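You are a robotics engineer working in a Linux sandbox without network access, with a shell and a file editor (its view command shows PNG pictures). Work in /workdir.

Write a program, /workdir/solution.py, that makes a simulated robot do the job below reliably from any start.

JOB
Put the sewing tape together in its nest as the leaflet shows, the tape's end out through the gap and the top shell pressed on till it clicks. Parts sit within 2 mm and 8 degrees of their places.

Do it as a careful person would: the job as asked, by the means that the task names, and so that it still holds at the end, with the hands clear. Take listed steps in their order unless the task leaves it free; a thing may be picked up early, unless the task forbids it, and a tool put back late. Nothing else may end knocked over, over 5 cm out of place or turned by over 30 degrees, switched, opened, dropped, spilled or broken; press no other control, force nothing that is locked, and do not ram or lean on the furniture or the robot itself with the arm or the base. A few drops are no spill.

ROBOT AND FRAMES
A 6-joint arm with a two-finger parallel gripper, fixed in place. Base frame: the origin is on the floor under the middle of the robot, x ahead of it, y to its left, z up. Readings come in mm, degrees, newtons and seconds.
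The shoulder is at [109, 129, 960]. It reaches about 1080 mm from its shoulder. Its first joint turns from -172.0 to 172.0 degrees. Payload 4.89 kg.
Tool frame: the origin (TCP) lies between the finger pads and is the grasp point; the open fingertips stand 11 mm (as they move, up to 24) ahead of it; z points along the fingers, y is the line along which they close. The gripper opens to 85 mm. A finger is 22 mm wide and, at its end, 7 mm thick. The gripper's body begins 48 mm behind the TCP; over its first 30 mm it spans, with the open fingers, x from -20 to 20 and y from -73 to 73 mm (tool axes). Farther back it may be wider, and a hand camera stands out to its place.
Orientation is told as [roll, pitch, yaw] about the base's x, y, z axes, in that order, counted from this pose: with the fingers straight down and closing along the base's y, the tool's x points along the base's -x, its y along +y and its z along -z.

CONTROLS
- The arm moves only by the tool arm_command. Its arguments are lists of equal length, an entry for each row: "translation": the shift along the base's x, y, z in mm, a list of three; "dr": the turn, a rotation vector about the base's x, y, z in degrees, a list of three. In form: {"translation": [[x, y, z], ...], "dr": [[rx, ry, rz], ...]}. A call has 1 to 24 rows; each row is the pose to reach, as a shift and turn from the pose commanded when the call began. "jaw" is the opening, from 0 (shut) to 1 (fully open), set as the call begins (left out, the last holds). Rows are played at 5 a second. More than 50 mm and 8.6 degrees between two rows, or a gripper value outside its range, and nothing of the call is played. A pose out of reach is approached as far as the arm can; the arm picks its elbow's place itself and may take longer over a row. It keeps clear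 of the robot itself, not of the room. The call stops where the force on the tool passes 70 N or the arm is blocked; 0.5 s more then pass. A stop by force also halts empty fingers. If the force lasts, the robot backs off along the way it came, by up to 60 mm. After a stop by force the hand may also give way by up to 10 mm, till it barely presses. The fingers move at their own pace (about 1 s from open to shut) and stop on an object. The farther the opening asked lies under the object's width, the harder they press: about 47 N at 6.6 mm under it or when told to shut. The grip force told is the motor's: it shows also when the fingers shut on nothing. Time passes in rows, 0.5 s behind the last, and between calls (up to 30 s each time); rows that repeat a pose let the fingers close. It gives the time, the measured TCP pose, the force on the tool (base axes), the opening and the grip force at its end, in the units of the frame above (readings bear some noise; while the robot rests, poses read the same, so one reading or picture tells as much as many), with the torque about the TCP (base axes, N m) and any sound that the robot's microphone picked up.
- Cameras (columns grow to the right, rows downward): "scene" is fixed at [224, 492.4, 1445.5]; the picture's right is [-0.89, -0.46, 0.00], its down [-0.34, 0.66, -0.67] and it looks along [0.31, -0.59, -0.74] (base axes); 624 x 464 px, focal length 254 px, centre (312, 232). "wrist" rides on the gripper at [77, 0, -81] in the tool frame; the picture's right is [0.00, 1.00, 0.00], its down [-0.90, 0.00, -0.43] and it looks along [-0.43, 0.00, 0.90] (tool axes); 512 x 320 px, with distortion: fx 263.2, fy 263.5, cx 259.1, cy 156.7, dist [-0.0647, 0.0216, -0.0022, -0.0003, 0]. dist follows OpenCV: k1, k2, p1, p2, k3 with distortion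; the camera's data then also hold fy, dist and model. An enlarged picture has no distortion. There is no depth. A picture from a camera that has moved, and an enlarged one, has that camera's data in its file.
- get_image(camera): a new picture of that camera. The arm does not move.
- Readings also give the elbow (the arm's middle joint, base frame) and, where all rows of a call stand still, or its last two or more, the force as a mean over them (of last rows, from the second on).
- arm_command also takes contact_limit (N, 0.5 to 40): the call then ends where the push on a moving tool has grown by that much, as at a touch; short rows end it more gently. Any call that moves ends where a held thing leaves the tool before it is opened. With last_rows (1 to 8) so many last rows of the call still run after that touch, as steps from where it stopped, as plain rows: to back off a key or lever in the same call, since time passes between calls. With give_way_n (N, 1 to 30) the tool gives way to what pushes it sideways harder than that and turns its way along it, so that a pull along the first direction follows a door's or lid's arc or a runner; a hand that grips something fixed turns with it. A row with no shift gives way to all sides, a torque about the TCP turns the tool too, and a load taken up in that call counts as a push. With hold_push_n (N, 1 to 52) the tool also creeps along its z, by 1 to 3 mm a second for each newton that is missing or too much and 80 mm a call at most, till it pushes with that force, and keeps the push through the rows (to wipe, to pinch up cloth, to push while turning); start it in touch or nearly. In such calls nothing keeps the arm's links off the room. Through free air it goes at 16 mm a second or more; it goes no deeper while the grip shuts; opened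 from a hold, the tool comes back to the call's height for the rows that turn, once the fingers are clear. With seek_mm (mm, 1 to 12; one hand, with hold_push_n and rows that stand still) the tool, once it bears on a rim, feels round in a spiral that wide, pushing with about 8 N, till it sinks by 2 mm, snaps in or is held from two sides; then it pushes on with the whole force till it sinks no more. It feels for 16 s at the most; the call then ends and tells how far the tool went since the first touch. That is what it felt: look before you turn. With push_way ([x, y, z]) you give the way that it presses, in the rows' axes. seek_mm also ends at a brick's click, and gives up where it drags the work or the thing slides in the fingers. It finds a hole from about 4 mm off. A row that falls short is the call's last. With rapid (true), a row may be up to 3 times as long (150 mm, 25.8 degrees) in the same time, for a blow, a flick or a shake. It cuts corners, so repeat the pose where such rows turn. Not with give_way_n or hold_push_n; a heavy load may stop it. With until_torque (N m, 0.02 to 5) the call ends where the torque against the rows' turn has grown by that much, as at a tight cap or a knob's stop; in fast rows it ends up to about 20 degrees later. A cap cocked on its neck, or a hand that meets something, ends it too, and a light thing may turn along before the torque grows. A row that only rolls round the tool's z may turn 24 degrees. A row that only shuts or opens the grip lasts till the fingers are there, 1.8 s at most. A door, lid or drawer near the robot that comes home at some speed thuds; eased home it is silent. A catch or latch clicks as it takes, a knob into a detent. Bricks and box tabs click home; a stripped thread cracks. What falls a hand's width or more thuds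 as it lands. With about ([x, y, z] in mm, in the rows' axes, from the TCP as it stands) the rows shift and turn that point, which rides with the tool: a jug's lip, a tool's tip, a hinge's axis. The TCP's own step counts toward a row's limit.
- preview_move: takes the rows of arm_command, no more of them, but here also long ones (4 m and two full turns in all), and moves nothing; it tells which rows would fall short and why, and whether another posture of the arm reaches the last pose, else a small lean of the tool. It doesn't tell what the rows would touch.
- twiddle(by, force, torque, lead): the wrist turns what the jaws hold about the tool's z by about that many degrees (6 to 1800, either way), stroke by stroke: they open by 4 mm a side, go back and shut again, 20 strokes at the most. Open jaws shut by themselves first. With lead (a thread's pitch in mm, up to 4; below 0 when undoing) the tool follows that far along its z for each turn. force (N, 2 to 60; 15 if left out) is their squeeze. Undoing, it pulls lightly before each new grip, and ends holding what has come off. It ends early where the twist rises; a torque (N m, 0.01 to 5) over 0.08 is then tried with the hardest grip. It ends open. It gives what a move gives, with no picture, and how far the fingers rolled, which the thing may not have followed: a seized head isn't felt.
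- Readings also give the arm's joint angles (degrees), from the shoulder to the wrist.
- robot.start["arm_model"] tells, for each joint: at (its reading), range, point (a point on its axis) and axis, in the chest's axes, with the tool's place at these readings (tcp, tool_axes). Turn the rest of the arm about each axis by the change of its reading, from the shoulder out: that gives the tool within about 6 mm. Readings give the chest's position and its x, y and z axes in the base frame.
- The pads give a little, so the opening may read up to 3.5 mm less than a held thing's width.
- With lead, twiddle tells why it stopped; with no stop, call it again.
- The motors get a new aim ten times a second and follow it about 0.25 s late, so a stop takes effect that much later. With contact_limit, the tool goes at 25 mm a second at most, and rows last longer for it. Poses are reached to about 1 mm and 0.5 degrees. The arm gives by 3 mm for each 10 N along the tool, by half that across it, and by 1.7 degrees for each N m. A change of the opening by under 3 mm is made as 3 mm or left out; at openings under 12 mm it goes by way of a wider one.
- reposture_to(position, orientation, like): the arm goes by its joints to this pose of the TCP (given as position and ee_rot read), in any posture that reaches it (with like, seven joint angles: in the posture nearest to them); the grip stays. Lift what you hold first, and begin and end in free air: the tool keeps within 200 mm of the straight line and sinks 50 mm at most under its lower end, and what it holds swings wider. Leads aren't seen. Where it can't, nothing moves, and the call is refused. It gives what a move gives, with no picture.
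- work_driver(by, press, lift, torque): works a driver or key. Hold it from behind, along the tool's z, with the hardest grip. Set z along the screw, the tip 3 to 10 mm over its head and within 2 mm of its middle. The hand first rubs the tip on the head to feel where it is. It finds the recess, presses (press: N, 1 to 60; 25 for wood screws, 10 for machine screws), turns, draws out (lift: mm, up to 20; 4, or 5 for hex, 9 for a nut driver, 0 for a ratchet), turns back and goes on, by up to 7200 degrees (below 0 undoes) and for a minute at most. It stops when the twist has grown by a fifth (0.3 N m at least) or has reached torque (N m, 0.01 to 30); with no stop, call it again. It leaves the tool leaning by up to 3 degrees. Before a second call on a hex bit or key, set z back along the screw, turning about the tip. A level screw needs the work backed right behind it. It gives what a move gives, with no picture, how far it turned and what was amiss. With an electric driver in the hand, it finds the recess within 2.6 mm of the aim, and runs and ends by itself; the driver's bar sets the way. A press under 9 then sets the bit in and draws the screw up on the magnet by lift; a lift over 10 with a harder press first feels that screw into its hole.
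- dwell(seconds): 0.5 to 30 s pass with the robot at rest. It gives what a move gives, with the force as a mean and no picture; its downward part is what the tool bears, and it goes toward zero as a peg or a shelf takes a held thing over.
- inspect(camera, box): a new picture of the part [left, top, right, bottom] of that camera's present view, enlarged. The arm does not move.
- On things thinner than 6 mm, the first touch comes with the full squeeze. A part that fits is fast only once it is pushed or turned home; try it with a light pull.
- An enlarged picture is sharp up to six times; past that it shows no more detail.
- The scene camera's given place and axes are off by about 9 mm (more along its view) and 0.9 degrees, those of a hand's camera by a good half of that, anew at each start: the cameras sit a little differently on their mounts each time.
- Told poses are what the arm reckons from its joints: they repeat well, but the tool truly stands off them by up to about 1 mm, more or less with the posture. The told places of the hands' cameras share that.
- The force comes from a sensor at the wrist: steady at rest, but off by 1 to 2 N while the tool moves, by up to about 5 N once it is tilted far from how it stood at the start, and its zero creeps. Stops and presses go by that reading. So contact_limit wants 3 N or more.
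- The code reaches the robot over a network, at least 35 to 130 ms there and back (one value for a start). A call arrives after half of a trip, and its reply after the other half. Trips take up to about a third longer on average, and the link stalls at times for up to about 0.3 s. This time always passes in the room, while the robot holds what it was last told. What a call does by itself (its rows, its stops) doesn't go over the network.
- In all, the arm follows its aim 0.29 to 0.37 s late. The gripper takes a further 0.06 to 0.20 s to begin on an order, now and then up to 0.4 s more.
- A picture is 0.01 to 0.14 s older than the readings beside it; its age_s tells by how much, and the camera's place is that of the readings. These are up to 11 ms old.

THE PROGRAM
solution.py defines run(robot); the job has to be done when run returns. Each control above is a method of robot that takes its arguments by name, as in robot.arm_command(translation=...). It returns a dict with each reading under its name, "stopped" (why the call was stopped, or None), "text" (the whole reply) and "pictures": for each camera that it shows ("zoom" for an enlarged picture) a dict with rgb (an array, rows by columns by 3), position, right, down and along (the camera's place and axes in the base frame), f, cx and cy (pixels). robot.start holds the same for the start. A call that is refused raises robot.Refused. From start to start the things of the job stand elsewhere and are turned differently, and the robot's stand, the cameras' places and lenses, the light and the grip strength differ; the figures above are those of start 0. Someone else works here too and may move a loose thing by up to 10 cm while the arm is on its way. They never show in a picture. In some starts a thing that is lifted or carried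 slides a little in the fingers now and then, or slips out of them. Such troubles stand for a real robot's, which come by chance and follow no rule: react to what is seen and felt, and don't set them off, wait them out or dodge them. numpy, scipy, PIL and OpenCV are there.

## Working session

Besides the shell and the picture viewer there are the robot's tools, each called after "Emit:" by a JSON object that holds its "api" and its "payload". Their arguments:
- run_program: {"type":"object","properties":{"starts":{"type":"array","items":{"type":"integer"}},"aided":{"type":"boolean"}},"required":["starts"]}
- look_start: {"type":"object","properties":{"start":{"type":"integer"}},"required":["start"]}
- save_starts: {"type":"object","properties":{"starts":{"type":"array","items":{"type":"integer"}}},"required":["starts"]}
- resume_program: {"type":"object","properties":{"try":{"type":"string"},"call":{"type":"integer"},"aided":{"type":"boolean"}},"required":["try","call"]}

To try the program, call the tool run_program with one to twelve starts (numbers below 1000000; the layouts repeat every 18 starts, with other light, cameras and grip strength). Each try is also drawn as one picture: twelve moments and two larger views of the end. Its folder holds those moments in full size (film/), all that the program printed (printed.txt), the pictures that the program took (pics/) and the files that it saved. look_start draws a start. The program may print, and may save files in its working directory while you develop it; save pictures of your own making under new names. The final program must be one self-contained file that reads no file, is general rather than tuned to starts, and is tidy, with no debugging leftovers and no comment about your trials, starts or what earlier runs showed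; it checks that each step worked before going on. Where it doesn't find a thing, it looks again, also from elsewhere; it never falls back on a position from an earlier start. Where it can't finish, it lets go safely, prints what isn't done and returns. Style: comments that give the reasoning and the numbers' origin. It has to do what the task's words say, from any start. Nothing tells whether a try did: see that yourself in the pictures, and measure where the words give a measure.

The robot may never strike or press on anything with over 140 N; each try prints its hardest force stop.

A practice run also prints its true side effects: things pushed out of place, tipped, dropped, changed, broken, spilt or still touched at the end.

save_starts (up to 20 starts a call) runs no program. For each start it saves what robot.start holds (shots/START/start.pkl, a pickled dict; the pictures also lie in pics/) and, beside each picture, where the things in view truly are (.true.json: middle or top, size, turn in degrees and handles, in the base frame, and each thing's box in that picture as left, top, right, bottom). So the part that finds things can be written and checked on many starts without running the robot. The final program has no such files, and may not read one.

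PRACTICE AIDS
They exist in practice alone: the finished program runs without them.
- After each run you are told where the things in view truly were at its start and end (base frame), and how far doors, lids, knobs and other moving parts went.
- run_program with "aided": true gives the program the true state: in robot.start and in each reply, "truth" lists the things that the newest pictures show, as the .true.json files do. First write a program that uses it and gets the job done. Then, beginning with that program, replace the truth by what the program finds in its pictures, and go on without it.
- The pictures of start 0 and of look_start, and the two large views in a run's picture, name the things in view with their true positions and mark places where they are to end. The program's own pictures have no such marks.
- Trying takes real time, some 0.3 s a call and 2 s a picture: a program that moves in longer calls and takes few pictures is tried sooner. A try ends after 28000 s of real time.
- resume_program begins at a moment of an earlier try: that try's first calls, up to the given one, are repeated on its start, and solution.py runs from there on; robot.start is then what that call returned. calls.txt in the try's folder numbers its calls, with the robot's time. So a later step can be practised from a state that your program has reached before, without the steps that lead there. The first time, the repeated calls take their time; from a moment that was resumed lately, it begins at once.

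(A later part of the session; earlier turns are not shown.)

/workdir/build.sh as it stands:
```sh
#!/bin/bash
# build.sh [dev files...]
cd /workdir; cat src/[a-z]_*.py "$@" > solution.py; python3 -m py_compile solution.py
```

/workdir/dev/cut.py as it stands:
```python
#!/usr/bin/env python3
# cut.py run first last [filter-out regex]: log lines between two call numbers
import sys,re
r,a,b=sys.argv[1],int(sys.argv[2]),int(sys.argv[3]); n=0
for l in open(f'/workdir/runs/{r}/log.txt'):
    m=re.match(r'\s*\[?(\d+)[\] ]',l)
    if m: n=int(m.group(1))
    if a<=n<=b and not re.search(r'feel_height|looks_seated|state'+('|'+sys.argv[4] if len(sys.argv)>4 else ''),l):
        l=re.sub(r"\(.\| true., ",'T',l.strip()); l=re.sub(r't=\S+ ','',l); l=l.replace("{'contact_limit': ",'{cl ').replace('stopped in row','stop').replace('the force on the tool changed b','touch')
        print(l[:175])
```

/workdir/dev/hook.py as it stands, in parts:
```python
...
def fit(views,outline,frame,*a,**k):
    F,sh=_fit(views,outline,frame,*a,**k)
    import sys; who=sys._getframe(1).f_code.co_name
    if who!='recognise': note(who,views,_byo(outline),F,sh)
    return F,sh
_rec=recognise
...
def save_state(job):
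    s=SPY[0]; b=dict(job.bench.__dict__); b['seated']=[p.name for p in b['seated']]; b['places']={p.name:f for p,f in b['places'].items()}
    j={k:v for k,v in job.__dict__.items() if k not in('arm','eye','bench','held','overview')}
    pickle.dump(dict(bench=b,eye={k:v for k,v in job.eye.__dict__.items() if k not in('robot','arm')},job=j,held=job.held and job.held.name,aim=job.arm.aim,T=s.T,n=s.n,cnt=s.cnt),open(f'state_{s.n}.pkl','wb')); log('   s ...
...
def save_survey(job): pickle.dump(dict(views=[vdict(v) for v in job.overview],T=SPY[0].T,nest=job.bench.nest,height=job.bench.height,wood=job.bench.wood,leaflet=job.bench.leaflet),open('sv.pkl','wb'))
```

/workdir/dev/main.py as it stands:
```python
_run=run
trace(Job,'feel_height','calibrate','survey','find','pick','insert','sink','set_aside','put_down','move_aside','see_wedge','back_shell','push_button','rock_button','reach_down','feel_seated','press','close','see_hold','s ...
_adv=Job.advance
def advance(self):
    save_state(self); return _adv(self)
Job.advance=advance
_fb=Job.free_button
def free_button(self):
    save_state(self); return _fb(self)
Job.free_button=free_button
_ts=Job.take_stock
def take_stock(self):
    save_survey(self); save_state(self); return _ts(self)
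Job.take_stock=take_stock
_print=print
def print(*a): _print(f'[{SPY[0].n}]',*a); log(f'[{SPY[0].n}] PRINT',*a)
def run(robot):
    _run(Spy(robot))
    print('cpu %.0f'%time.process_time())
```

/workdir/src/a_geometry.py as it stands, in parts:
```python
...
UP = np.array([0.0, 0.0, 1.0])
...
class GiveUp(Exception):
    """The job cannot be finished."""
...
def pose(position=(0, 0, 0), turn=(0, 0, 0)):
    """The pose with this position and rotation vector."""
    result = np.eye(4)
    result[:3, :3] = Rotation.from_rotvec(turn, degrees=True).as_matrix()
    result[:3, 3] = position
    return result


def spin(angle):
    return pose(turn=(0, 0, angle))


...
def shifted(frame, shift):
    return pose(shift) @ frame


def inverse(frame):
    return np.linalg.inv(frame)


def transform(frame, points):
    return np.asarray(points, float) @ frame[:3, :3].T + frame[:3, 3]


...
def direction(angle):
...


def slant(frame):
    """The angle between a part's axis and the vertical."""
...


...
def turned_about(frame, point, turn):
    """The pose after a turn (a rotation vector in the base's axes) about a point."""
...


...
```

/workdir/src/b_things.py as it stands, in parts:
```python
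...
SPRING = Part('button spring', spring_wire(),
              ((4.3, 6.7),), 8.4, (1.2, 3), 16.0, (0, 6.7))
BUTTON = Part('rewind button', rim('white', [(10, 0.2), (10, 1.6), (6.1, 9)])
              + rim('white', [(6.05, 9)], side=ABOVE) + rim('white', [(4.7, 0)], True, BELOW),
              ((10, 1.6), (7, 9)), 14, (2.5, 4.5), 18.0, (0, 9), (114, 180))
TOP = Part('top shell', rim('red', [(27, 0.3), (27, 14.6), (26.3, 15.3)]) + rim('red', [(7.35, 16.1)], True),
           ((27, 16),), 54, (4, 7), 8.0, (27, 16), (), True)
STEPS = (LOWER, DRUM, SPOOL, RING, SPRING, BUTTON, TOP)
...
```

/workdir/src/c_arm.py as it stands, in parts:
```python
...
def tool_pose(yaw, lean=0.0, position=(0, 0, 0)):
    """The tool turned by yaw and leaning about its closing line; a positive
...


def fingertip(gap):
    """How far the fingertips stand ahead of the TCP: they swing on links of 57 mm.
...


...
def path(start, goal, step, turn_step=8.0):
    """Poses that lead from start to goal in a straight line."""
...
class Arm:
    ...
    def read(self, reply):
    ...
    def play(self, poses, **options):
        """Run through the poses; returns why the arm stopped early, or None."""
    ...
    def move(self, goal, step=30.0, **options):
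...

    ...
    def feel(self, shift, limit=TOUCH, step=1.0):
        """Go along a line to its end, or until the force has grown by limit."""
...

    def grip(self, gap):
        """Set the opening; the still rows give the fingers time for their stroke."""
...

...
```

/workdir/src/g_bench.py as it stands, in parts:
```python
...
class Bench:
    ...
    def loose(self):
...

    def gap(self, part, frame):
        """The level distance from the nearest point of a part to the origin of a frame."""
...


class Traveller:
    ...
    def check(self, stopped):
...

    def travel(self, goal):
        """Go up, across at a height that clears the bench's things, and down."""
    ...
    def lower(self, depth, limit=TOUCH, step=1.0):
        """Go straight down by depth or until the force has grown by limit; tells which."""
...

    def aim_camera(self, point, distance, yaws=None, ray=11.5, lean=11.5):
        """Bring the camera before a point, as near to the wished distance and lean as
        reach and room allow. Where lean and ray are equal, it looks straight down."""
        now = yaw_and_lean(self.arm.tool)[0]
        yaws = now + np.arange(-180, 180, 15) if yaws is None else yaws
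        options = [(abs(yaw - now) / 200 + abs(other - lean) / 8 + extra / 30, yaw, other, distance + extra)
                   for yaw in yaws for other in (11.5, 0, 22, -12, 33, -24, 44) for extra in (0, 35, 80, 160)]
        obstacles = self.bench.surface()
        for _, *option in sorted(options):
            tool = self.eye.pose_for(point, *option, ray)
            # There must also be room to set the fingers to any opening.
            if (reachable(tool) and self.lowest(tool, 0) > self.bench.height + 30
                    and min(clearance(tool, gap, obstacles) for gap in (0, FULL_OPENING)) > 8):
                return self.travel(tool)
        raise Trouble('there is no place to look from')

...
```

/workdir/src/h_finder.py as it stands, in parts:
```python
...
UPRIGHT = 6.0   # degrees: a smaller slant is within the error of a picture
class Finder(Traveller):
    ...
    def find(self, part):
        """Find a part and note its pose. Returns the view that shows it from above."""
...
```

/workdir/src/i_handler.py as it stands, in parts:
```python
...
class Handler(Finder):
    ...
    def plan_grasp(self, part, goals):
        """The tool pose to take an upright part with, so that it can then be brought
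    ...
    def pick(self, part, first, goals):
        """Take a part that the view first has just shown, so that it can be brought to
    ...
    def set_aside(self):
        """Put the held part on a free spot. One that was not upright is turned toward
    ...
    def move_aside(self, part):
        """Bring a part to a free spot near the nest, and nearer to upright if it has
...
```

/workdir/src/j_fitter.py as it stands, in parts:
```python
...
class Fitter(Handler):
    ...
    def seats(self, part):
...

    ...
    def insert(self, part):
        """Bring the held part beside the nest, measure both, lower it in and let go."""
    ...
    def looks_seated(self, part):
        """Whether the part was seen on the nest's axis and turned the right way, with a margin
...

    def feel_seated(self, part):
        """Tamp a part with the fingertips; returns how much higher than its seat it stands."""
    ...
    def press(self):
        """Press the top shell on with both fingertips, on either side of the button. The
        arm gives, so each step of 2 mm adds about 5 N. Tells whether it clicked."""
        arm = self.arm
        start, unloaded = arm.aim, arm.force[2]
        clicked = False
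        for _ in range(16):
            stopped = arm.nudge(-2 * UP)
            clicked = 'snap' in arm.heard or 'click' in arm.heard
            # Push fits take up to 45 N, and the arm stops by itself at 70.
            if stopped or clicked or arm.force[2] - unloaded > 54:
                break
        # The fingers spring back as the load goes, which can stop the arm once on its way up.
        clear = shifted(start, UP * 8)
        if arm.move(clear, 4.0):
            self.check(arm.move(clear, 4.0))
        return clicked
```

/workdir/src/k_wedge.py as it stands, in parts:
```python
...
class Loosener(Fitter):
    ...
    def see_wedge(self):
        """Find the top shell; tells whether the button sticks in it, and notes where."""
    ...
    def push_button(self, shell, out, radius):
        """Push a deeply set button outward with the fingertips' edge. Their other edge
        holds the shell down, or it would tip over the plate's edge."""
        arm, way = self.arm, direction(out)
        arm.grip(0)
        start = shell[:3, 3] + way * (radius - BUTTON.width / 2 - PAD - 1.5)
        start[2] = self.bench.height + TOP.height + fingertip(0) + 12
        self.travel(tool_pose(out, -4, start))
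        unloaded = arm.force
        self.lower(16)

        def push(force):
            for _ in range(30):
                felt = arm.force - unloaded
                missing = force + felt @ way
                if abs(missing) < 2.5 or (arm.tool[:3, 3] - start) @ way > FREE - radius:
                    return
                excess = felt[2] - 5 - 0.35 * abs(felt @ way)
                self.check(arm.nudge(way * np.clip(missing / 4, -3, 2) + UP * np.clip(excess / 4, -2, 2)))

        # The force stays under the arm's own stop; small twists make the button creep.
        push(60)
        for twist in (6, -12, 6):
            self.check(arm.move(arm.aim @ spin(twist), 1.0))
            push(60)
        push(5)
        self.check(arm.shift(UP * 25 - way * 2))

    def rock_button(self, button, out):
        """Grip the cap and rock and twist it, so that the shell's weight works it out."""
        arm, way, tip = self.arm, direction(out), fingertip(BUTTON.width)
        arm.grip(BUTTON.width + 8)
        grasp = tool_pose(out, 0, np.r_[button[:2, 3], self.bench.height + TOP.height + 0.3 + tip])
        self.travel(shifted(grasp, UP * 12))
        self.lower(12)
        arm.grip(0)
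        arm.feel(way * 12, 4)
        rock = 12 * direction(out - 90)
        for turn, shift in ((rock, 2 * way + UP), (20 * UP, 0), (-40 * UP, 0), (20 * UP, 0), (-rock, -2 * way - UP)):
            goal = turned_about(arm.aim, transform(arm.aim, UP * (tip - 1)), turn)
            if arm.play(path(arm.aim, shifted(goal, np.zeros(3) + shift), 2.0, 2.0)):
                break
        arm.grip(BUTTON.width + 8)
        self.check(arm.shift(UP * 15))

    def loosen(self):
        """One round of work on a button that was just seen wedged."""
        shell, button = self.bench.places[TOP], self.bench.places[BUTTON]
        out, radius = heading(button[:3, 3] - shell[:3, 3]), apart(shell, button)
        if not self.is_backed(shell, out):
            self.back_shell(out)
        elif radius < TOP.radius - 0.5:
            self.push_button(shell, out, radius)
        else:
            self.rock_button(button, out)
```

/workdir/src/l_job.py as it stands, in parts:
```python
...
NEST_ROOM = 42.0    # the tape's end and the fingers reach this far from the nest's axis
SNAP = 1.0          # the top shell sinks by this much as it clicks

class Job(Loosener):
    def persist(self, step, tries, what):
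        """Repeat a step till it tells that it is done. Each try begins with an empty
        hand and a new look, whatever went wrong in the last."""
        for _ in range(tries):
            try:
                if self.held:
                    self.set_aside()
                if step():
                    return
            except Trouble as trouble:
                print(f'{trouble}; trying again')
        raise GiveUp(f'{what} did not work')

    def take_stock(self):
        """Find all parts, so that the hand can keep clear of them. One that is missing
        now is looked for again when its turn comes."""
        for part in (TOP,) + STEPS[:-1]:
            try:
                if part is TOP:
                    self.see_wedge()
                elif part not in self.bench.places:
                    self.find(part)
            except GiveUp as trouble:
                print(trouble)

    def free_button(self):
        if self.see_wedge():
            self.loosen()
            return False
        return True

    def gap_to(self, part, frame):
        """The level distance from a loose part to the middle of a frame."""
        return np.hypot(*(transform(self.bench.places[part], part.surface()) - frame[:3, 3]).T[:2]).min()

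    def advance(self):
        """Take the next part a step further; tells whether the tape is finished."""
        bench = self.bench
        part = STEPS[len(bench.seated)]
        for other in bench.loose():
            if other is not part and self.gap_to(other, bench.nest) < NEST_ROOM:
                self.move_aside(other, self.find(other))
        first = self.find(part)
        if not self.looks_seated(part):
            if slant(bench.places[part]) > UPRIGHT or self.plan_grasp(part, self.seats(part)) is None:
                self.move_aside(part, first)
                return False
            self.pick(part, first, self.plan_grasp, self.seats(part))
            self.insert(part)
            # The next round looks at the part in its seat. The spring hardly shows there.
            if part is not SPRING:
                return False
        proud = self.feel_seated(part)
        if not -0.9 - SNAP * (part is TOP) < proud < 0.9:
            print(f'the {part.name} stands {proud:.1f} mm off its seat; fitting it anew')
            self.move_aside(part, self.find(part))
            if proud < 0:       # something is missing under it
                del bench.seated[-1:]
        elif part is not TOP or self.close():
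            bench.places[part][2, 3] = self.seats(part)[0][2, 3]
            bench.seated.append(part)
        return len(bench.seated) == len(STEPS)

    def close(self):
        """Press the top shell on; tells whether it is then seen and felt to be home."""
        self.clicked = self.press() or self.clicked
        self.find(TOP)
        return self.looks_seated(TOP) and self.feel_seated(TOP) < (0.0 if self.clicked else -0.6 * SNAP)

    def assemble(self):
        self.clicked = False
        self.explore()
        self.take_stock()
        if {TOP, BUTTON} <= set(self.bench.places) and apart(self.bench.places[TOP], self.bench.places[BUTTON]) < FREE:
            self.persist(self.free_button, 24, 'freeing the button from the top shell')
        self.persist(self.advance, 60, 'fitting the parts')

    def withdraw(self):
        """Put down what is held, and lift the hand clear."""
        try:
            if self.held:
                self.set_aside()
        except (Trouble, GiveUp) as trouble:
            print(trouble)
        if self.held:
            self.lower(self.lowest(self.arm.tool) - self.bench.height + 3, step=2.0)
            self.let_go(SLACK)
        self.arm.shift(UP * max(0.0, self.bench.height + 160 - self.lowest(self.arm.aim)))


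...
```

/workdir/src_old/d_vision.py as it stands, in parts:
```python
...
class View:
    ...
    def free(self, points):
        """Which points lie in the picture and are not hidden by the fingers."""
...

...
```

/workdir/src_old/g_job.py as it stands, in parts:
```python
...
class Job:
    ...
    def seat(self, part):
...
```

```bash
cd /workdir && python3 - <<'EOF'
def sub(f,a,b):
    s=open(f).read(); assert s.count(a)==1,(f,a,s.count(a)); open(f,'w').write(s.replace(a,b))
sub('src/g_bench.py',"""    def aim_camera(""","""    def retreat(self, shift):
        \"\"\"Back off after a hard push. The fingers spring back as the load goes, which
        can stop the arm once on its way.\"\"\"
        goal = shifted(self.arm.aim, shift)
        if self.arm.move(goal, 4.0):
            self.check(self.arm.move(goal, 4.0))

    def aim_camera(""")
sub('src/j_fitter.py',"""        # The fingers spring back as the load goes, which can stop the arm once on its way up.
        clear = shifted(start, UP * 8)
        if arm.move(clear, 4.0):
            self.check(arm.move(clear, 4.0))
""","""        self.retreat(UP * (start[2, 3] + 8 - arm.aim[2, 3]))
""")
s=open('src/k_wedge.py').read()
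i=s.index("        # The force stays under the arm's own stop"); j=s.index("    def loosen(")
s=s[:i]+'''        try:
            # The force stays under the arm's own stop; small twists make the button creep.
            push(59)
            for twist in (6, -12, 6):
                push(54)
                self.check(arm.move(arm.aim @ spin(twist), 1.0))
            push(59)
            push(5)
        finally:
            self.retreat(UP * 25 - way * 2)

    def rock_button(self, button, out):
        """Grip the cap and pull. A button that comes away is put aside; one that holds
        is rocked and twisted, so that the shell's weight works it out."""
        arm, way, tip = self.arm, direction(out), fingertip(BUTTON.width)
        arm.grip(BUTTON.width + 8)
        grasp = tool_pose(out, 0, np.r_[button[:2, 3], self.bench.height + TOP.height + 0.3 + tip])
        self.travel(shifted(grasp, UP * 12))
        self.lower(12)
        arm.grip(0)
        if arm.gap > BUTTON.width - 3:
            hold = inverse(arm.tool) @ pose(np.r_[arm.tool[:2, 3], button[2, 3]])
            if not arm.feel(way * 12, 4):
                self.held, self.hold = BUTTON, hold
                del self.bench.places[BUTTON]
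                return self.set_aside()
            rock, zero = 12 * direction(out - 90), np.zeros(3)
            for turn, shift in ((rock, 2 * way + UP), (20 * UP, zero), (-40 * UP, zero), (20 * UP, zero),
                                (-rock, -2 * way - UP)):
                goal = turned_about(arm.aim, transform(arm.aim, UP * (tip - 1)), turn)
                if arm.play(path(arm.aim, shifted(goal, shift), 2.0, 2.0)):
                    break
        arm.grip(BUTTON.width + 8)
        self.retreat(UP * 15)

'''+s[j:]
open('src/k_wedge.py','w').write(s)

s=open('src/l_job.py').read()
i=s.index("class Job("); j=s.index("    def withdraw(")
s=s[:i]+'''class Job(Loosener):
    def __init__(self, robot):
        super().__init__(robot)
        self.rounds = 0         # spent on the part whose turn it is
        self.clicked = False

    def persist(self, step, tries, what):
        """Repeat a step till it tells that it is done. Each try begins with an empty
        hand and a new look, whatever went wrong in the last."""
        for _ in range(tries):
            try:
                if self.held:
                    self.set_aside()
                if step():
                    return
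            except Trouble as trouble:
                print(f'{trouble}; trying again')
        raise GiveUp(f'{what} did not work')

    def take_stock(self, parts):
        """Find parts, so that the hand can keep clear of them. One that is missing
        now is looked for again when its turn comes."""
        for part in parts:
            try:
                self.find(part)
            except GiveUp as reason:
                print(reason)

    def free_button(self):
        """Work on the wedged button; tells whether it is seen to lie free."""
        if self.see_wedge():
            self.loosen()
            return False
        self.find(BUTTON)
        return True

    def advance(self):
        """Take the next part a step further; tells whether the tape is finished."""
        bench = self.bench
        part = STEPS[len(bench.seated)]
        self.rounds += 1
        # A part takes two rounds. When it takes twice as many, another may have got in its way.
        if self.rounds % 4 == 0:
            self.take_stock([other for other in bench.loose() if other is not part])
        for other in bench.loose():
            if other is not part and bench.gap(other, bench.nest) < NEST_ROOM:
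                self.move_aside(other)
        first = self.find(part)
        if not self.looks_seated(part):
            if slant(bench.places[part]) > UPRIGHT or self.plan_grasp(part, self.seats(part)) is None:
                self.move_aside(part)
                return False
            self.pick(part, first, self.seats(part))
            self.insert(part)
            # The next round looks at the part in its seat. The spring hardly shows there.
            if part is not SPRING:
                return False
        proud = self.feel_seated(part)
        if not -0.9 - SNAP * (part is TOP) < proud < 0.9:
            print(f'the {part.name} stands {proud:.1f} mm off its seat; fitting it anew')
            self.move_aside(part)
            if proud < 0:       # something is missing under it
                del bench.seated[-1:]
        elif part is not TOP or self.close():
            bench.places[part][2, 3] = self.seats(part)[0][2, 3]
            bench.seated.append(part)
            self.rounds = 0
        return len(bench.seated) == len(STEPS)

    def close(self):
        """Press the top shell on; tells whether it is then seen and felt to be home."""
        self.clicked = self.press() or self.clicked
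        self.find(TOP)
        return self.looks_seated(TOP) and self.feel_seated(TOP) < (0.0 if self.clicked else -0.6 * SNAP)

    def assemble(self):
        self.explore()
        wedged = self.see_wedge()
        self.take_stock([part for part in STEPS if part not in self.bench.places])
        if wedged:
            self.persist(self.free_button, 24, 'freeing the button from the top shell')
        self.persist(self.advance, 80, 'fitting the parts')

'''+s[j:]
open('src/l_job.py','w').write(s)
sub('dev/hook.py',"""_ts=Job.take_stock
def take_stock(self):
    save_survey(self); save_state(self); return _ts(self)
Job.take_stock=take_stock
""","""_ex=Job.explore
def explore(self):
    _ex(self); save_survey(self); save_state(self)
Job.explore=explore
""")
sub('dev/hook.py',"who=sys._getframe(1).f_code.co_name\n","who=sys._getframe(1).f_code.co_name\n    if who=='match_in': who=sys._getframe(2).f_code.co_name.replace('<genexpr>','recognise')\n")
EOF
./build.sh dev/hook.py dev/main.py
```

```text
Traceback (most recent call last):
  File "<stdin>", line 144, in <module>
  File "<stdin>", line 2, in sub
AssertionError: ('dev/hook.py', '_ts=Job.take_stock\ndef take_stock(self):\n    save_survey(self); save_state(self); return _ts(self)\nJob.take_stock=take_stock\n', 0)
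```

```bash
cd /workdir && grep -n "take_stock" dev/*.py; grep -n "who=" dev/hook.py
```

```text
dev/main.py:11:_ts=Job.take_stock
dev/main.py:12:def take_stock(self):
dev/main.py:14:Job.take_stock=take_stock
35:    import sys; who=sys._getframe(1).f_code.co_name
```

```bash
cd /workdir && python3 - <<'EOF'
def sub(f,a,b):
    s=open(f).read(); assert s.count(a)==1,(f,a,s.count(a)); open(f,'w').write(s.replace(a,b))
sub('dev/main.py',"""_ts=Job.take_stock
def take_stock(self):
    save_survey(self); save_state(self); return _ts(self)
Job.take_stock=take_stock
""","""_ex=Job.explore
def explore(self):
    _ex(self); save_survey(self); save_state(self)
Job.explore=explore
""")
sub('dev/hook.py',"who=sys._getframe(1).f_code.co_name\n","who=sys._getframe(1).f_code.co_name\n    if who=='match_in': who=sys._getframe(2).f_code.co_name.replace('<genexpr>','recognise')\n")
EOF
./build.sh dev/hook.py dev/main.py && python3 -m pyflakes solution.py 2>/dev/null | head
```

```text
(no output)
```

Emit:
{"api": "run_program", "payload": {"starts": [3,9,5,8,10,12], "aided": true}}

```text
start 3: the program ran to its end; ended at 588 s after 335 calls; force stops 0; side effects: none; picture: runs/044_start3/film.png
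truly, at the start (base frame, mm): lower tape shell middle [469.0, 361.0, 740.0], turned -141.0 degrees; spring drum middle [650.0, 370.0, 734.0], turned 165.0 degrees; tape spool middle [507.0, 188.0, 737.0], turned 16.0 degrees; brake ring middle [836.0, 273.0, 751.0], turned -14.0 degrees; rewind button middle [675.0, 345.0, 735.0], turned 53.0 degrees; top tape shell middle [649.0, 148.0, 738.0], turned 135.0 degrees
truly, at the end (base frame, mm): lower tape shell middle [661.0, 274.0, 752.0], turned 1.0 degrees; tape spool middle [661.0, 262.0, 751.0], turned 0.0 degrees; rewind button middle [661.0, 270.0, 765.0], turned 43.0 degrees; top tape shell middle [661.0, 270.0, 757.0], turned 1.0 degrees; small parts board middle [805.0, 251.0, 741.0], turned -14.0 degrees; sewing tape leaflet middle [605.0, 533.0, 863.0], turned -4.0 degrees; press ram middle [1077.0, 327.0, 797.0], turned 0.0 degrees
[334] The sewing tape is put together and its top shell has clicked.
[335] cpu 65

start 9: the program ran to its end; ended at 752 s after 441 calls; force stops 0; side effects: none; picture: runs/044_start9/film.png
truly, at the start (base frame, mm): lower tape shell middle [806.0, 97.0, 740.0], turned -140.0 degrees; spring drum middle [847.0, 173.0, 734.0], turned -158.0 degrees; tape spool middle [759.0, 325.0, 737.0], turned 175.0 degrees; brake ring middle [967.0, 306.0, 751.0], turned 18.0 degrees; button spring middle [517.0, 224.0, 733.0], turned -71.0 degrees; rewind button middle [700.0, 345.0, 748.0], turned 62.0 degrees; top tape shell middle [678.0, 335.0, 738.0], turned 24.0 degrees
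truly, at the end (base frame, mm): lower tape shell middle [761.0, 224.0, 752.0], turned 0.0 degrees; tape spool middle [760.0, 212.0, 751.0], turned 0.0 degrees; rewind button middle [761.0, 220.0, 765.0], turned 60.0 degrees; top tape shell middle [761.0, 220.0, 757.0], turned 0.0 degrees; small parts board middle [952.0, 272.0, 741.0], turned 18.0 degrees; sewing tape leaflet middle [721.0, 500.0, 863.0], turned 5.0 degrees; press ram middle [1177.0, 277.0, 797.0], turned 0.0 degrees
[440] The sewing tape is put together and its top shell has clicked.
[441] cpu 59

start 5: the program ran to its end; ended at 586 s after 363 calls; force stops 0; side effects: none; picture: runs/044_start5/film.png
truly, at the start (base frame, mm): lower tape shell middle [574.0, 227.0, 740.0], turned 167.0 degrees; spring drum middle [465.0, 251.0, 734.0], turned -37.0 degrees; tape spool middle [694.0, 166.0, 737.0], turned 67.0 degrees; brake ring middle [882.0, 323.0, 751.0], turned 0.0 degrees; rewind button middle [771.0, 222.0, 735.0], turned -108.0 degrees; top tape shell middle [477.0, 414.0, 738.0], turned -143.0 degrees; small parts board middle [857.0, 294.0, 741.0], turned 0.0 degrees; sewing tape leaflet middle [658.0, 584.0, 863.0], turned 3.0 degrees
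truly, at the end (base frame, mm): lower tape shell middle [660.0, 324.0, 752.0], turned 1.0 degrees; tape spool middle [661.0, 313.0, 751.0], turned 1.0 degrees; rewind button middle [661.0, 321.0, 765.0], turned -89.0 degrees; top tape shell middle [660.0, 320.0, 757.0], turned 0.0 degrees; small parts board middle [857.0, 294.0, 741.0], turned 0.0 degrees; sewing tape leaflet middle [658.0, 584.0, 863.0], turned 3.0 degrees; press ram middle [1077.0, 377.0, 797.0], turned 0.0 degrees; eyelet die middle [1077.0, 315.0, 754.0], turned 0.0 degrees
[230] the rewind button is no longer where it was; trying again
[297] the top shell slipped out of the fingers; trying again
[362] The sewing tape is put together and its top shell has clicked.
[363] cpu 54

start 8: the program ran to its end; ended at 510 s after 316 calls; force stops 0; side effects: none; picture: runs/044_start8/film.png
truly, at the start (base frame, mm): lower tape shell middle [773.0, 77.0, 740.0], turned -114.0 degrees; spring drum middle [770.0, 307.0, 734.0], turned 178.0 degrees; tape spool middle [581.0, 176.0, 737.0], turned -68.0 degrees; rewind button middle [851.0, 122.0, 735.0], turned 138.0 degrees; top tape shell middle [710.0, 267.0, 738.0], turned -6.0 degrees
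truly, at the end (base frame, mm): lower tape shell middle [811.0, 224.0, 752.0], turned 0.0 degrees; tape spool middle [811.0, 212.0, 751.0], turned 2.0 degrees; rewind button middle [811.0, 219.0, 765.0], turned 124.0 degrees; top tape shell middle [810.0, 220.0, 757.0], turned 0.0 degrees; small parts board middle [947.0, 163.0, 741.0], turned 0.0 degrees; sewing tape leaflet middle [817.0, 493.0, 863.0], turned 11.0 degrees; press ram middle [1227.0, 277.0, 797.0], turned 0.0 degrees
[315] The sewing tape is put together and its top shell has clicked.
[316] cpu 54

start 10: the program ran to its end; ended at 761 s after 464 calls; force stops 0; side effects: none; picture: runs/044_start10/film.png
truly, at the start (base frame, mm): lower tape shell middle [618.0, 8.0, 740.0], turned 141.0 degrees; spring drum middle [708.0, 11.0, 734.0], turned -84.0 degrees; tape spool middle [692.0, 105.0, 737.0], turned -24.0 degrees; brake ring middle [996.0, 189.0, 751.0], turned 10.0 degrees; rewind button middle [969.0, 47.0, 735.0], turned -162.0 degrees; top tape shell middle [714.0, 211.0, 738.0], turned -176.0 degrees
truly, at the end (base frame, mm): lower tape shell middle [811.0, 124.0, 752.0], turned 1.0 degrees; tape spool middle [811.0, 113.0, 751.0], turned 2.0 degrees; rewind button middle [811.0, 120.0, 765.0], turned -119.0 degrees; top tape shell middle [811.0, 120.0, 757.0], turned -1.0 degrees; small parts board middle [977.0, 157.0, 741.0], turned 10.0 degrees; sewing tape leaflet middle [898.0, 403.0, 863.0], turned -4.0 degrees; press ram middle [1227.0, 177.0, 797.0], turned 0.0 degrees
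[153] the lower shell does not go in; trying again
[170] the lower shell slipped out of the fingers; trying again
[316] the brake ring slipped out of the fingers; trying again
[415] the arm stopped: stopped in row 3: the held thing left the tool; the commanded pose is now the measured one; trying again
[463] The sewing tape is put together and its top shell has clicked.
[464] cpu 60

start 12: the program ran to its end; ended at 539 s after 308 calls; force stops 0; side effects: none; picture: runs/044_start12/film.png
truly, at the start (base frame, mm): lower tape shell middle [940.0, 103.0, 740.0], turned 0.0 degrees; spring drum middle [647.0, 93.0, 734.0], turned 87.0 degrees; tape spool middle [616.0, 230.0, 737.0], turned -90.0 degrees; top tape shell middle [716.0, 76.0, 738.0], turned -159.0 degrees; door lever middle [289.0, 672.0, 1021.0], turned to -0.0 degrees (shut 0.0, open 40.0); light switch rocker middle [650.0, 633.0, 1193.0], turned to 7.0 degrees (shut -7.0, open 7.0); sewing tape leaflet middle [772.0, 456.0, 863.0], turned 3.0 degrees
truly, at the end (base frame, mm): lower tape shell middle [811.0, 173.0, 752.0], turned 1.0 degrees; tape spool middle [811.0, 162.0, 751.0], turned 1.0 degrees; rewind button middle [811.0, 170.0, 765.0], turned 47.0 degrees; top tape shell middle [811.0, 170.0, 757.0], turned 0.0 degrees; small parts board middle [998.0, 217.0, 741.0], turned 8.0 degrees; sewing tape leaflet middle [772.0, 456.0, 863.0], turned 3.0 degrees; press ram middle [1227.0, 227.0, 797.0], turned 0.0 degrees
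truly, parts that move: door lever turns from 0 (shut) to 40 (open) degrees: -0 at the start, -0 to -0 on the way, -0 at the end; light switch rocker turns from -7 (shut) to 7 (open) degrees: 7 at the start, 7 to 7 on the way, 7 at the end
[153] the spool cannot be fitted as it is held; trying again
[307] The sewing tape is put together and its top shell has clicked.
[308] cpu 51
```

```bash
cd /workdir && python3 dev/sum.py 044_start10 044_start12 044_start3 044_start9 | cut -c1-260; python3 dev/cut.py 044_start10 84 175 'rec1|rec48' | cut -c1-165
```

```text
044_start10 SURVEY cf0.82 dz0.24 
  97  shell: hold0.47 st0.93 x x x x x x x x x x x x x [153 the lower shell does not go in] <153 set_aside> cf0.75 dz0.34 
  169  shell: [170 the lower shell slipped out of the fingers] SURVEY cf0.89 dz0.34 
  207  shell: hold0.93 st0.94 in proud0.06 cf0.94 dz0.2 
  253 g drum: hold0.56 st0.96 st0.96 in proud-0.1 cf0.94 dz0.35 
  282 spool: hold0.95 st0.98 st0.83 in proud0.43 cf0.74 dz0.0 
  309 e ring: hold0.88 st0.89 st0.69 [316 the brake ring slipped out of the fingers] SURVEY cf0.83 dz0.24 
  352 e ring: hold0.86 st0.89 st0.68 in proud0.34 cf0.71 dz0.31 
  380 spring: hold0.61 st0.92 st0.61 in proud-0.05 cf0.77 dz0.0 
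  405 button: hold0.79 st0.92 in [415 the arm stopped: stopped in row 3: the held thing left the t] proud0.25 cf0.44 dz0.11 
  435  shell: hold0.54 st0.93 st0.85 in proud0.09 click proud-1.11 [463 The sewing tape is put together and its top shell has clicke]
044_start12 SURVEY cf0.76 dz0.29 
  97  shell: hold0.82 st0.98 in proud-0.02 cf0.92 dz0.05 
  125 g drum: hold1.00 st0.86 st0.83 in proud-0.06 cf0.97 dz0.24 
  153 spool: [153 the spool cannot be fitted as it is held] <153 set_aside> cf0.97 dz0.04 
  169 spool: hold0.88 st0.92 st0.72 in proud0.28 cf0.80 dz-0.0 
  196 e ring: hold0.66 st0.88 st0.69 in proud0.32 cf0.78 dz0.26 
  224 spring: hold0.89 st0.75 st0.67 in proud-0.0 cf0.94 dz0.0 
  249 button: hold0.55 st0.78 in proud-0.1 cf0.45 dz0.09 
  278  shell: hold0.76 st0.92 st0.88 in proud0.02 click proud-1.18 [307 The sewing tape is put together and its top shell has clicke]
044_start3 SURVEY cf0.76 dz0.44 
  101  shell: hold0.94 st0.94 in proud0.26 cf0.99 dz0.18 
  129 g drum: hold1.00 st0.90 st0.93 in proud0.3 cf0.95 dz0.39 
  157 spool: hold0.86 st0.94 st0.92 in proud0.43 cf0.69 dz0.0 
  184 e ring: hold0.90 st0.90 st0.69 in proud0.16 cf0.58 dz0.31 
  212 spring: hold0.65 st0.89 st0.60 in proud0.05 cf0.82 dz0.29 <248 set_aside> cf0.80 dz0.07 
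  276 button: hold0.88 st0.89 in proud0.15 cf0.92 dz0.27 
  304  shell: hold0.88 st0.89 st0.79 in proud0.39 click proud-0.81 [334 The sewing tape is put together and its top shell has clicke]
044_start9 SURVEY <88 back_shell> cf0.83 dz0.24 <109 push_button> <145 rock_button> <162 rock_button> <179 rock_button> <196 rock_button> cf0.61 dz0.0 <231 set_aside> cf0.81 dz0.24 
  247  shell: hold0.93 st0.94 in proud0.35 cf0.96 dz0.4 
  275 g drum: hold1.00 st0.79 st0.83 in proud0.09 cf0.94 dz0.19 
  304 spool: hold0.86 st0.89 st0.74 in proud0.33 cf0.84 dz-0.0 
  332 e ring: hold0.94 st0.81 st0.55 in proud0.35 cf0.79 dz0.33 
  361 spring: hold0.71 st0.90 st0.61 in proud0.05 cf0.74 dz0.17 
  386 button: hold0.87 st0.88 in proud-0.05 cf0.92 dz0.24 
  414  shell: hold0.84 st0.86 st0.74 in proud0.18 click proud-0.82 [440 The sewing tape is put together and its top shell has clicke]
[85] > find lower shell
86 rows=14  -> [601.9, -46.0, 800.9] [0.1, 11.5, -105.1] F=[0.3, -0.4, -0.1] gap=0.0 g=39.0
[88] > pick lower shell
89 rows=8 {'jaw': 0.706} -> [601.9, -45.9, 800.8] [0.0, 11.5, -105.1] F=[0.1, 0.1, 0.2] gap=60.0 g=0.1
90 rows=23  -> [620.5, 10.7, 791.2] [0.0, 0.2, 50.4] F=[-0.2, -0.3, 0.1] gap=60.0 g=0.1
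[90] > confirm lower shell
[92] #22 confirm lower shell [620.52  10.47 730.2 ] yaw 50.5 slant 0.0 match 0.32 T[618.0, 8.0, 740.0], [730.0, 751.0], 141.0, 0)
[92] #23 confirm lower shell [620.45  11.   729.74] yaw 50.5 slant 0.6 match 0.82 T[618.0, 8.0, 740.0], [730.0, 751.0], 141.0, 0)
93 rows=2  -> [620.6, 10.6, 773.6] [0.0, 0.2, 50.4] F=[-0.3, -0.3, 0.4] gap=60.0 g=0.0
[93] > reach_down lower shell
94 rows=19 {cl 3.5} -> [620.7, 10.5, 748.7] [0.0, 0.1, 50.4] F=[-0.3, -0.3, 0.4] gap=60.0 g=0.1 stop 19: touch
95 rows=3  -> [620.6, 10.6, 751.8] [0.0, 0.2, 50.4] F=[-0.3, -0.2, 0.2] gap=60.0 g=0.0
[95] < reach_down 0.24
96 rows=4 {'jaw': 0.588} -> [620.7, 10.6, 751.9] [0.0, 0.2, 50.4] F=[0.1, -0.2, 0.2] gap=53.9 g=18.4
97 rows=6 {cl 15} -> [620.8, 10.7, 766.9] [0.0, 0.2, 50.4] F=[0.0, 0.0, -0.4] gap=53.9 g=18.8
[97] > insert lower shell
98 rows=22  -> [810.2, 72.0, 776.2] [0.2, -0.1, -90.1] F=[-0.4, 0.4, 0.1] gap=53.6 g=18.0
[98] > see_hold
[100] #24 see_hold lower shell [810.43  72.89 754.43] yaw -90.0 slant 1.0 match 0.47 T[810.0, 76.0, 763.0], [750.0, 776.0], 5.0, 5)
[100] > see_stack
[102] #25 see_stack  [810.68 120.   741.58] yaw -90.1 slant 0.0 match 0.93
103 rows=5  -> [811.8, 115.6, 772.6] [0.2, -0.2, -90.2] F=[2.5, -10.4, 2.9] gap=53.6 g=18.1
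[103] > sink
104 rows=11 {cl 3.5} -> [811.9, 116.0, 768.2] [0.2, -0.3, -90.3] F=[0.1, -1.3, 0.2] gap=53.6 g=17.3 stop 8: touchy
105 rows=6 {cl 8} -> [811.9, 116.1, 767.7] [0.2, -0.2, -90.3] F=[0.0, 0.0, 0.2] gap=53.6 g=17.3 stop 6: touchy
[105] < sink False
106 rows=2  -> [811.8, 116.0, 769.7] [0.2, -0.2, -90.3] F=[-0.4, -0.3, 0.0] gap=53.6 g=17.3
107 rows=2  -> [812.8, 116.5, 769.7] [0.2, -0.2, -90.3] F=[-0.3, -1.0, -0.4] gap=53.6 g=16.9
[107] > sink
108 rows=8 {cl 3.5} -> [812.7, 116.4, 767.7] [0.2, -0.2, -90.3] F=[0.4, -0.3, 0.7] gap=53.6 g=17.3 stop 6: touchy
109 rows=6 {cl 8} -> [812.7, 116.4, 767.4] [0.2, -0.2, -90.3] F=[0.0, 0.0, 0.4] gap=53.6 g=17.2 stop 6: touchy
[109] < sink False
110 rows=2  -> [812.9, 116.6, 769.3] [0.2, -0.2, -90.3] F=[-0.2, 0.0, -0.2] gap=53.6 g=17.3
111 rows=2  -> [812.4, 116.7, 769.6] [0.4, -0.4, -90.4] F=[2.1, -4.1, -0.3] gap=53.6 g=16.7
[111] > sink
112 rows=8 {cl 3.5} -> [812.2, 116.1, 767.6] [0.4, -0.3, -90.4] F=[0.5, -2.8, 0.1] gap=53.6 g=17.5 stop 6: touchy
113 rows=6 {cl 8} -> [812.3, 116.4, 767.2] [0.0, -0.3, -90.5] F=[1.1, -2.4, -0.1] gap=53.6 g=17.3 stop 6: touchy
[113] < sink False
114 rows=2  -> [811.8, 116.7, 769.9] [0.1, -0.5, -90.5] F=[1.2, -4.6, -0.5] gap=53.6 g=17.5
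115 rows=2  -> [811.3, 116.6, 770.2] [0.2, -0.5, -90.6] F=[2.4, -4.3, -0.3] gap=53.6 g=17.2
[115] > sink
116 rows=8 {cl 3.5} -> [811.6, 116.6, 767.4] [0.3, -0.5, -90.6] F=[1.0, -2.4, 0.6] gap=53.6 g=17.0 stop 6: touchy
117 rows=5 {cl 8} -> [812.0, 116.6, 767.0] [0.1, -0.2, -90.3] F=[1.7, -4.3, 7.5] gap=53.6 g=17.5
[117] < sink False
118 rows=2  -> [812.0, 116.6, 767.0] [0.2, -0.2, -90.3] F=[3.0, -5.0, 3.3] gap=53.6 g=17.4
119 rows=2  -> [812.0, 116.6, 767.0] [0.2, -0.2, -90.3] F=[3.0, -4.7, 3.6] gap=53.6 g=17.3
[119] > sink
120 rows=5 {cl 3.5} -> [811.4, 116.5, 767.1] [0.3, -0.3, -90.4] F=[2.0, -2.9, 0.5] gap=53.6 g=17.0 stop 4: touchy
121 rows=5 {cl 8} -> [811.2, 116.3, 767.0] [0.5, -0.4, -90.5] F=[2.4, -4.6, 7.0] gap=53.6 g=17.4
[121] < sink False
122 rows=2  -> [811.1, 116.3, 767.0] [0.5, -0.4, -90.5] F=[3.9, -4.5, 3.1] gap=53.6 g=17.5
123 rows=2  -> [811.0, 116.3, 767.0] [0.4, -0.3, -90.4] F=[3.4, -2.4, 2.6] gap=53.6 g=17.1
[123] > sink
124 rows=5 {cl 3.5} -> [811.1, 116.3, 767.0] [0.3, -0.2, -90.3] F=[0.3, -0.8, 0.2] gap=53.6 g=17.0 stop 3: touchy
125 rows=5 {cl 8} -> [811.2, 116.3, 766.8] [0.1, -0.1, -90.3] F=[0.5, -0.5, 0.6] gap=53.6 g=17.9 stop 5: touchy
[125] < sink False
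126 rows=2  -> [811.1, 116.5, 768.7] [0.1, -0.3, -90.3] F=[0.8, -2.6, -1.1] gap=53.6 g=17.4
127 rows=2  -> [811.1, 116.5, 768.8] [0.1, -0.3, -90.3] F=[0.8, -2.3, -1.0] gap=53.6 g=17.2
[127] > sink
128 rows=7 {cl 3.5} -> [811.2, 116.2, 766.6] [0.1, -0.2, -90.3] F=[0.7, -1.1, 0.3] gap=53.6 g=16.6 stop 6: touchy
129 rows=5 {cl 8} -> [811.2, 116.2, 766.6] [0.1, -0.2, -90.3] F=[0.5, -0.7, 1.1] gap=53.6 g=17.1 stop 5: touchy
[129] < sink False
130 rows=2  -> [811.2, 116.4, 768.9] [0.0, 0.2, -90.3] F=[0.3, -1.3, -0.4] gap=53.6 g=16.6
131 rows=2  -> [812.0, 117.7, 769.9] [0.0, 0.1, -90.3] F=[-0.2, -3.4, 1.3] gap=53.6 g=17.5
[131] > sink
132 rows=8 {cl 3.5} -> [812.5, 117.8, 767.8] [0.0, 0.1, -90.3] F=[0.1, -3.0, 0.6] gap=53.6 g=17.3 stop 6: touchy
133 rows=6 {cl 8} -> [812.6, 119.0, 767.5] [0.0, 0.2, -90.3] F=[-0.3, -0.6, 0.8] gap=53.6 g=17.6 stop 6: touchy
[133] < sink False
134 rows=2  -> [812.5, 119.1, 769.7] [0.0, 0.2, -90.3] F=[0.2, 0.1, -0.3] gap=53.6 g=16.9
135 rows=2  -> [811.3, 120.0, 769.5] [0.0, 0.2, -90.3] F=[0.4, -0.3, -0.4] gap=53.6 g=17.5
[135] > sink
136 rows=7 {cl 3.5} -> [811.0, 119.7, 767.6] [0.0, 0.2, -90.3] F=[0.2, 0.2, 0.5] gap=53.6 g=17.4 stop 6: touchy
137 rows=6 {cl 8} -> [811.1, 119.7, 767.6] [0.0, 0.2, -90.3] F=[0.4, 0.2, 0.2] gap=53.6 g=17.0 stop 6: touchy
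[137] < sink False
138 rows=2  -> [811.0, 119.8, 769.5] [0.0, 0.2, -90.3] F=[0.1, 0.2, -0.2] gap=53.6 g=16.8
139 rows=2  -> [809.1, 119.2, 769.4] [0.0, 0.2, -90.3] F=[0.1, 0.5, -0.6] gap=53.6 g=17.2
[139] > sink
140 rows=7 {cl 3.5} -> [809.1, 119.4, 767.8] [0.0, 0.2, -90.3] F=[0.4, 0.5, 0.3] gap=53.6 g=17.2 stop 6: touchy
141 rows=6 {cl 8} -> [809.1, 119.4, 767.5] [0.0, 0.2, -90.3] F=[0.2, 0.3, 0.6] gap=53.6 g=17.4 stop 6: touchy
[141] < sink False
142 rows=2  -> [809.2, 119.5, 769.5] [0.0, 0.2, -90.3] F=[0.1, 0.0, -0.4] gap=53.6 g=17.3
143 rows=2  -> [809.5, 118.2, 769.5] [0.0, 0.2, -90.3] F=[0.6, 0.2, -0.4] gap=53.6 g=17.5
[143] > sink
144 rows=7 {cl 3.5} -> [809.7, 118.2, 767.5] [0.0, 0.2, -90.3] F=[0.3, 0.0, 0.1] gap=53.6 g=17.2 stop 5: touchy
145 rows=5 {cl 8} -> [809.8, 118.2, 767.5] [0.0, 0.2, -90.3] F=[0.5, 0.5, 0.3] gap=53.6 g=16.4 stop 5: touchy
[145] < sink False
146 rows=2  -> [809.4, 118.6, 769.5] [0.0, 0.2, -90.3] F=[0.2, 0.2, -0.2] gap=53.6 g=17.0
147 rows=2  -> [811.1, 116.9, 769.2] [0.0, 0.2, -90.3] F=[0.1, 0.2, 0.0] gap=53.6 g=17.2
[147] > sink
148 rows=7 {cl 3.5} -> [811.1, 116.8, 767.3] [0.0, 0.2, -90.3] F=[0.4, 0.1, 0.5] gap=53.6 g=17.1 stop 6: touchy
149 rows=5 {cl 8} -> [810.5, 116.6, 767.2] [0.1, 0.2, -90.3] F=[0.7, 0.2, -0.1] gap=53.6 g=17.5 stop 5: touchy
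[149] < sink False
150 rows=2  -> [810.6, 116.7, 769.3] [0.0, 0.2, -90.3] F=[0.4, 0.2, -0.2] gap=53.6 g=16.9
151 rows=2  -> [811.5, 118.0, 769.1] [0.0, 0.2, -90.3] F=[0.1, 0.0, -0.2] gap=53.6 g=17.1
[151] > sink
152 rows=7 {cl 3.5} -> [811.5, 117.8, 767.2] [0.0, 0.2, -90.3] F=[0.7, -0.1, 0.1] gap=53.6 g=17.4 stop 6: touchy
153 rows=5 {cl 8} -> [811.7, 117.9, 767.2] [0.0, 0.2, -90.3] F=[0.6, -0.1, -0.2] gap=53.6 g=17.1 stop 5: touchy
[153] < sink False
[153] ! insert: the lower shell does not go in
[153] PRINT the lower shell does not go in; trying again
[153] > set_aside
154 rows=13  -> [842.3, -1.9, 769.6] [0.1, 0.0, -89.9] F=[0.3, -0.1, 0.0] gap=53.6 g=17.3
155 rows=17 {cl 3.5} -> [842.1, -2.1, 751.4] [0.1, 0.0, -89.9] F=[0.4, 0.0, 1.1] gap=53.6 g=17.5 stop 16: touch
156 rows=4 {'jaw': 0.706} -> [842.1, -2.1, 751.4] [0.1, 0.0, -89.9] F=[0.1, -0.1, 0.3] gap=60.0 g=0.1
157 rows=8  -> [842.2, -2.1, 784.6] [0.1, 0.0, -89.9] F=[0.5, -0.3, -0.5] gap=60.0 g=0.0
[157] > find lower shell
158 rows=5  -> [839.0, -60.5, 799.8] [0.1, 11.5, -89.9] F=[0.3, 0.1, 0.4] gap=60.0 g=0.2
[160] > pick lower shell
161 rows=4 {'jaw': 0.706} -> [839.0, -60.3, 799.7] [0.1, 11.5, -89.9] F=[0.1, -0.3, 0.3] gap=60.0 g=0.1
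162 rows=5  -> [842.7, -5.3, 791.5] [-0.1, 0.1, -82.7] F=[0.3, -0.3, -0.3] gap=60.0 g=0.0
[162] > confirm lower shell
[164] #28 confirm lower shell [842.36  -5.54 729.07] yaw -82.8 slant 0.0 match 0.75 T[842.0, -2.0, 740.0], [730.0, 751.0], 7.0, 0)
[164] #29 confirm lower shell [842.28  -5.48 729.2 ] yaw -82.8 slant 0.3 match 0.75 T[842.0, -2.0, 740.0], [730.0, 751.0], 7.0, 0)
165 rows=2  -> [842.0, -5.5, 773.1] [-0.1, 0.0, -82.5] F=[0.6, 0.0, 0.1] gap=60.0 g=0.1
[165] > reach_down lower shell
166 rows=18 {cl 3.5} -> [842.0, -5.4, 748.8] [-0.1, 0.0, -82.5] F=[-0.1, -0.2, 0.5] gap=60.0 g=0.1 stop 18: touch
167 rows=3  -> [841.8, -5.5, 751.8] [-0.1, 0.0, -82.5] F=[0.4, 0.1, -0.7] gap=60.0 g=0.0
[167] < reach_down 0.34
168 rows=4 {'jaw': 0.588} -> [841.8, -5.5, 751.9] [-0.1, 0.0, -82.5] F=[0.4, 0.2, -0.2] gap=53.9 g=18.5
169 rows=6 {cl 15} -> [841.8, -5.5, 766.7] [-0.1, 0.0, -82.5] F=[0.1, -0.3, -0.6] gap=53.9 g=18.9
[169] > insert lower shell
170 rows=10  -> [827.5, 30.6, 789.4] [0.0, -0.1, -86.2] F=[0.5, -0.2, -0.6] gap=49.9 g=0.0 stop 5: the held thing left the tool; th
[170] ! insert: the lower shell slipped out of the fingers
[170] PRINT the lower shell slipped out of the fingers; trying again
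[170] > find lower shell
171 rows=5  -> [828.4, -29.2, 800.5] [0.2, 11.6, -86.1] F=[-0.1, 0.4, 0.1] gap=49.9 g=0.1
[173] > survey
174 rows=24  -> [712.0, 41.4, 884.0] [-0.2, 11.4, 95.5] F=[0.2, -0.5, -0.5] gap=49.9 g=0.1
175 rows=9  -> [677.6, 62.4, 909.6] [0.0, 11.5, 150.6] F=[1.2, 0.0, -0.6] gap=49.9 g=0.0
```

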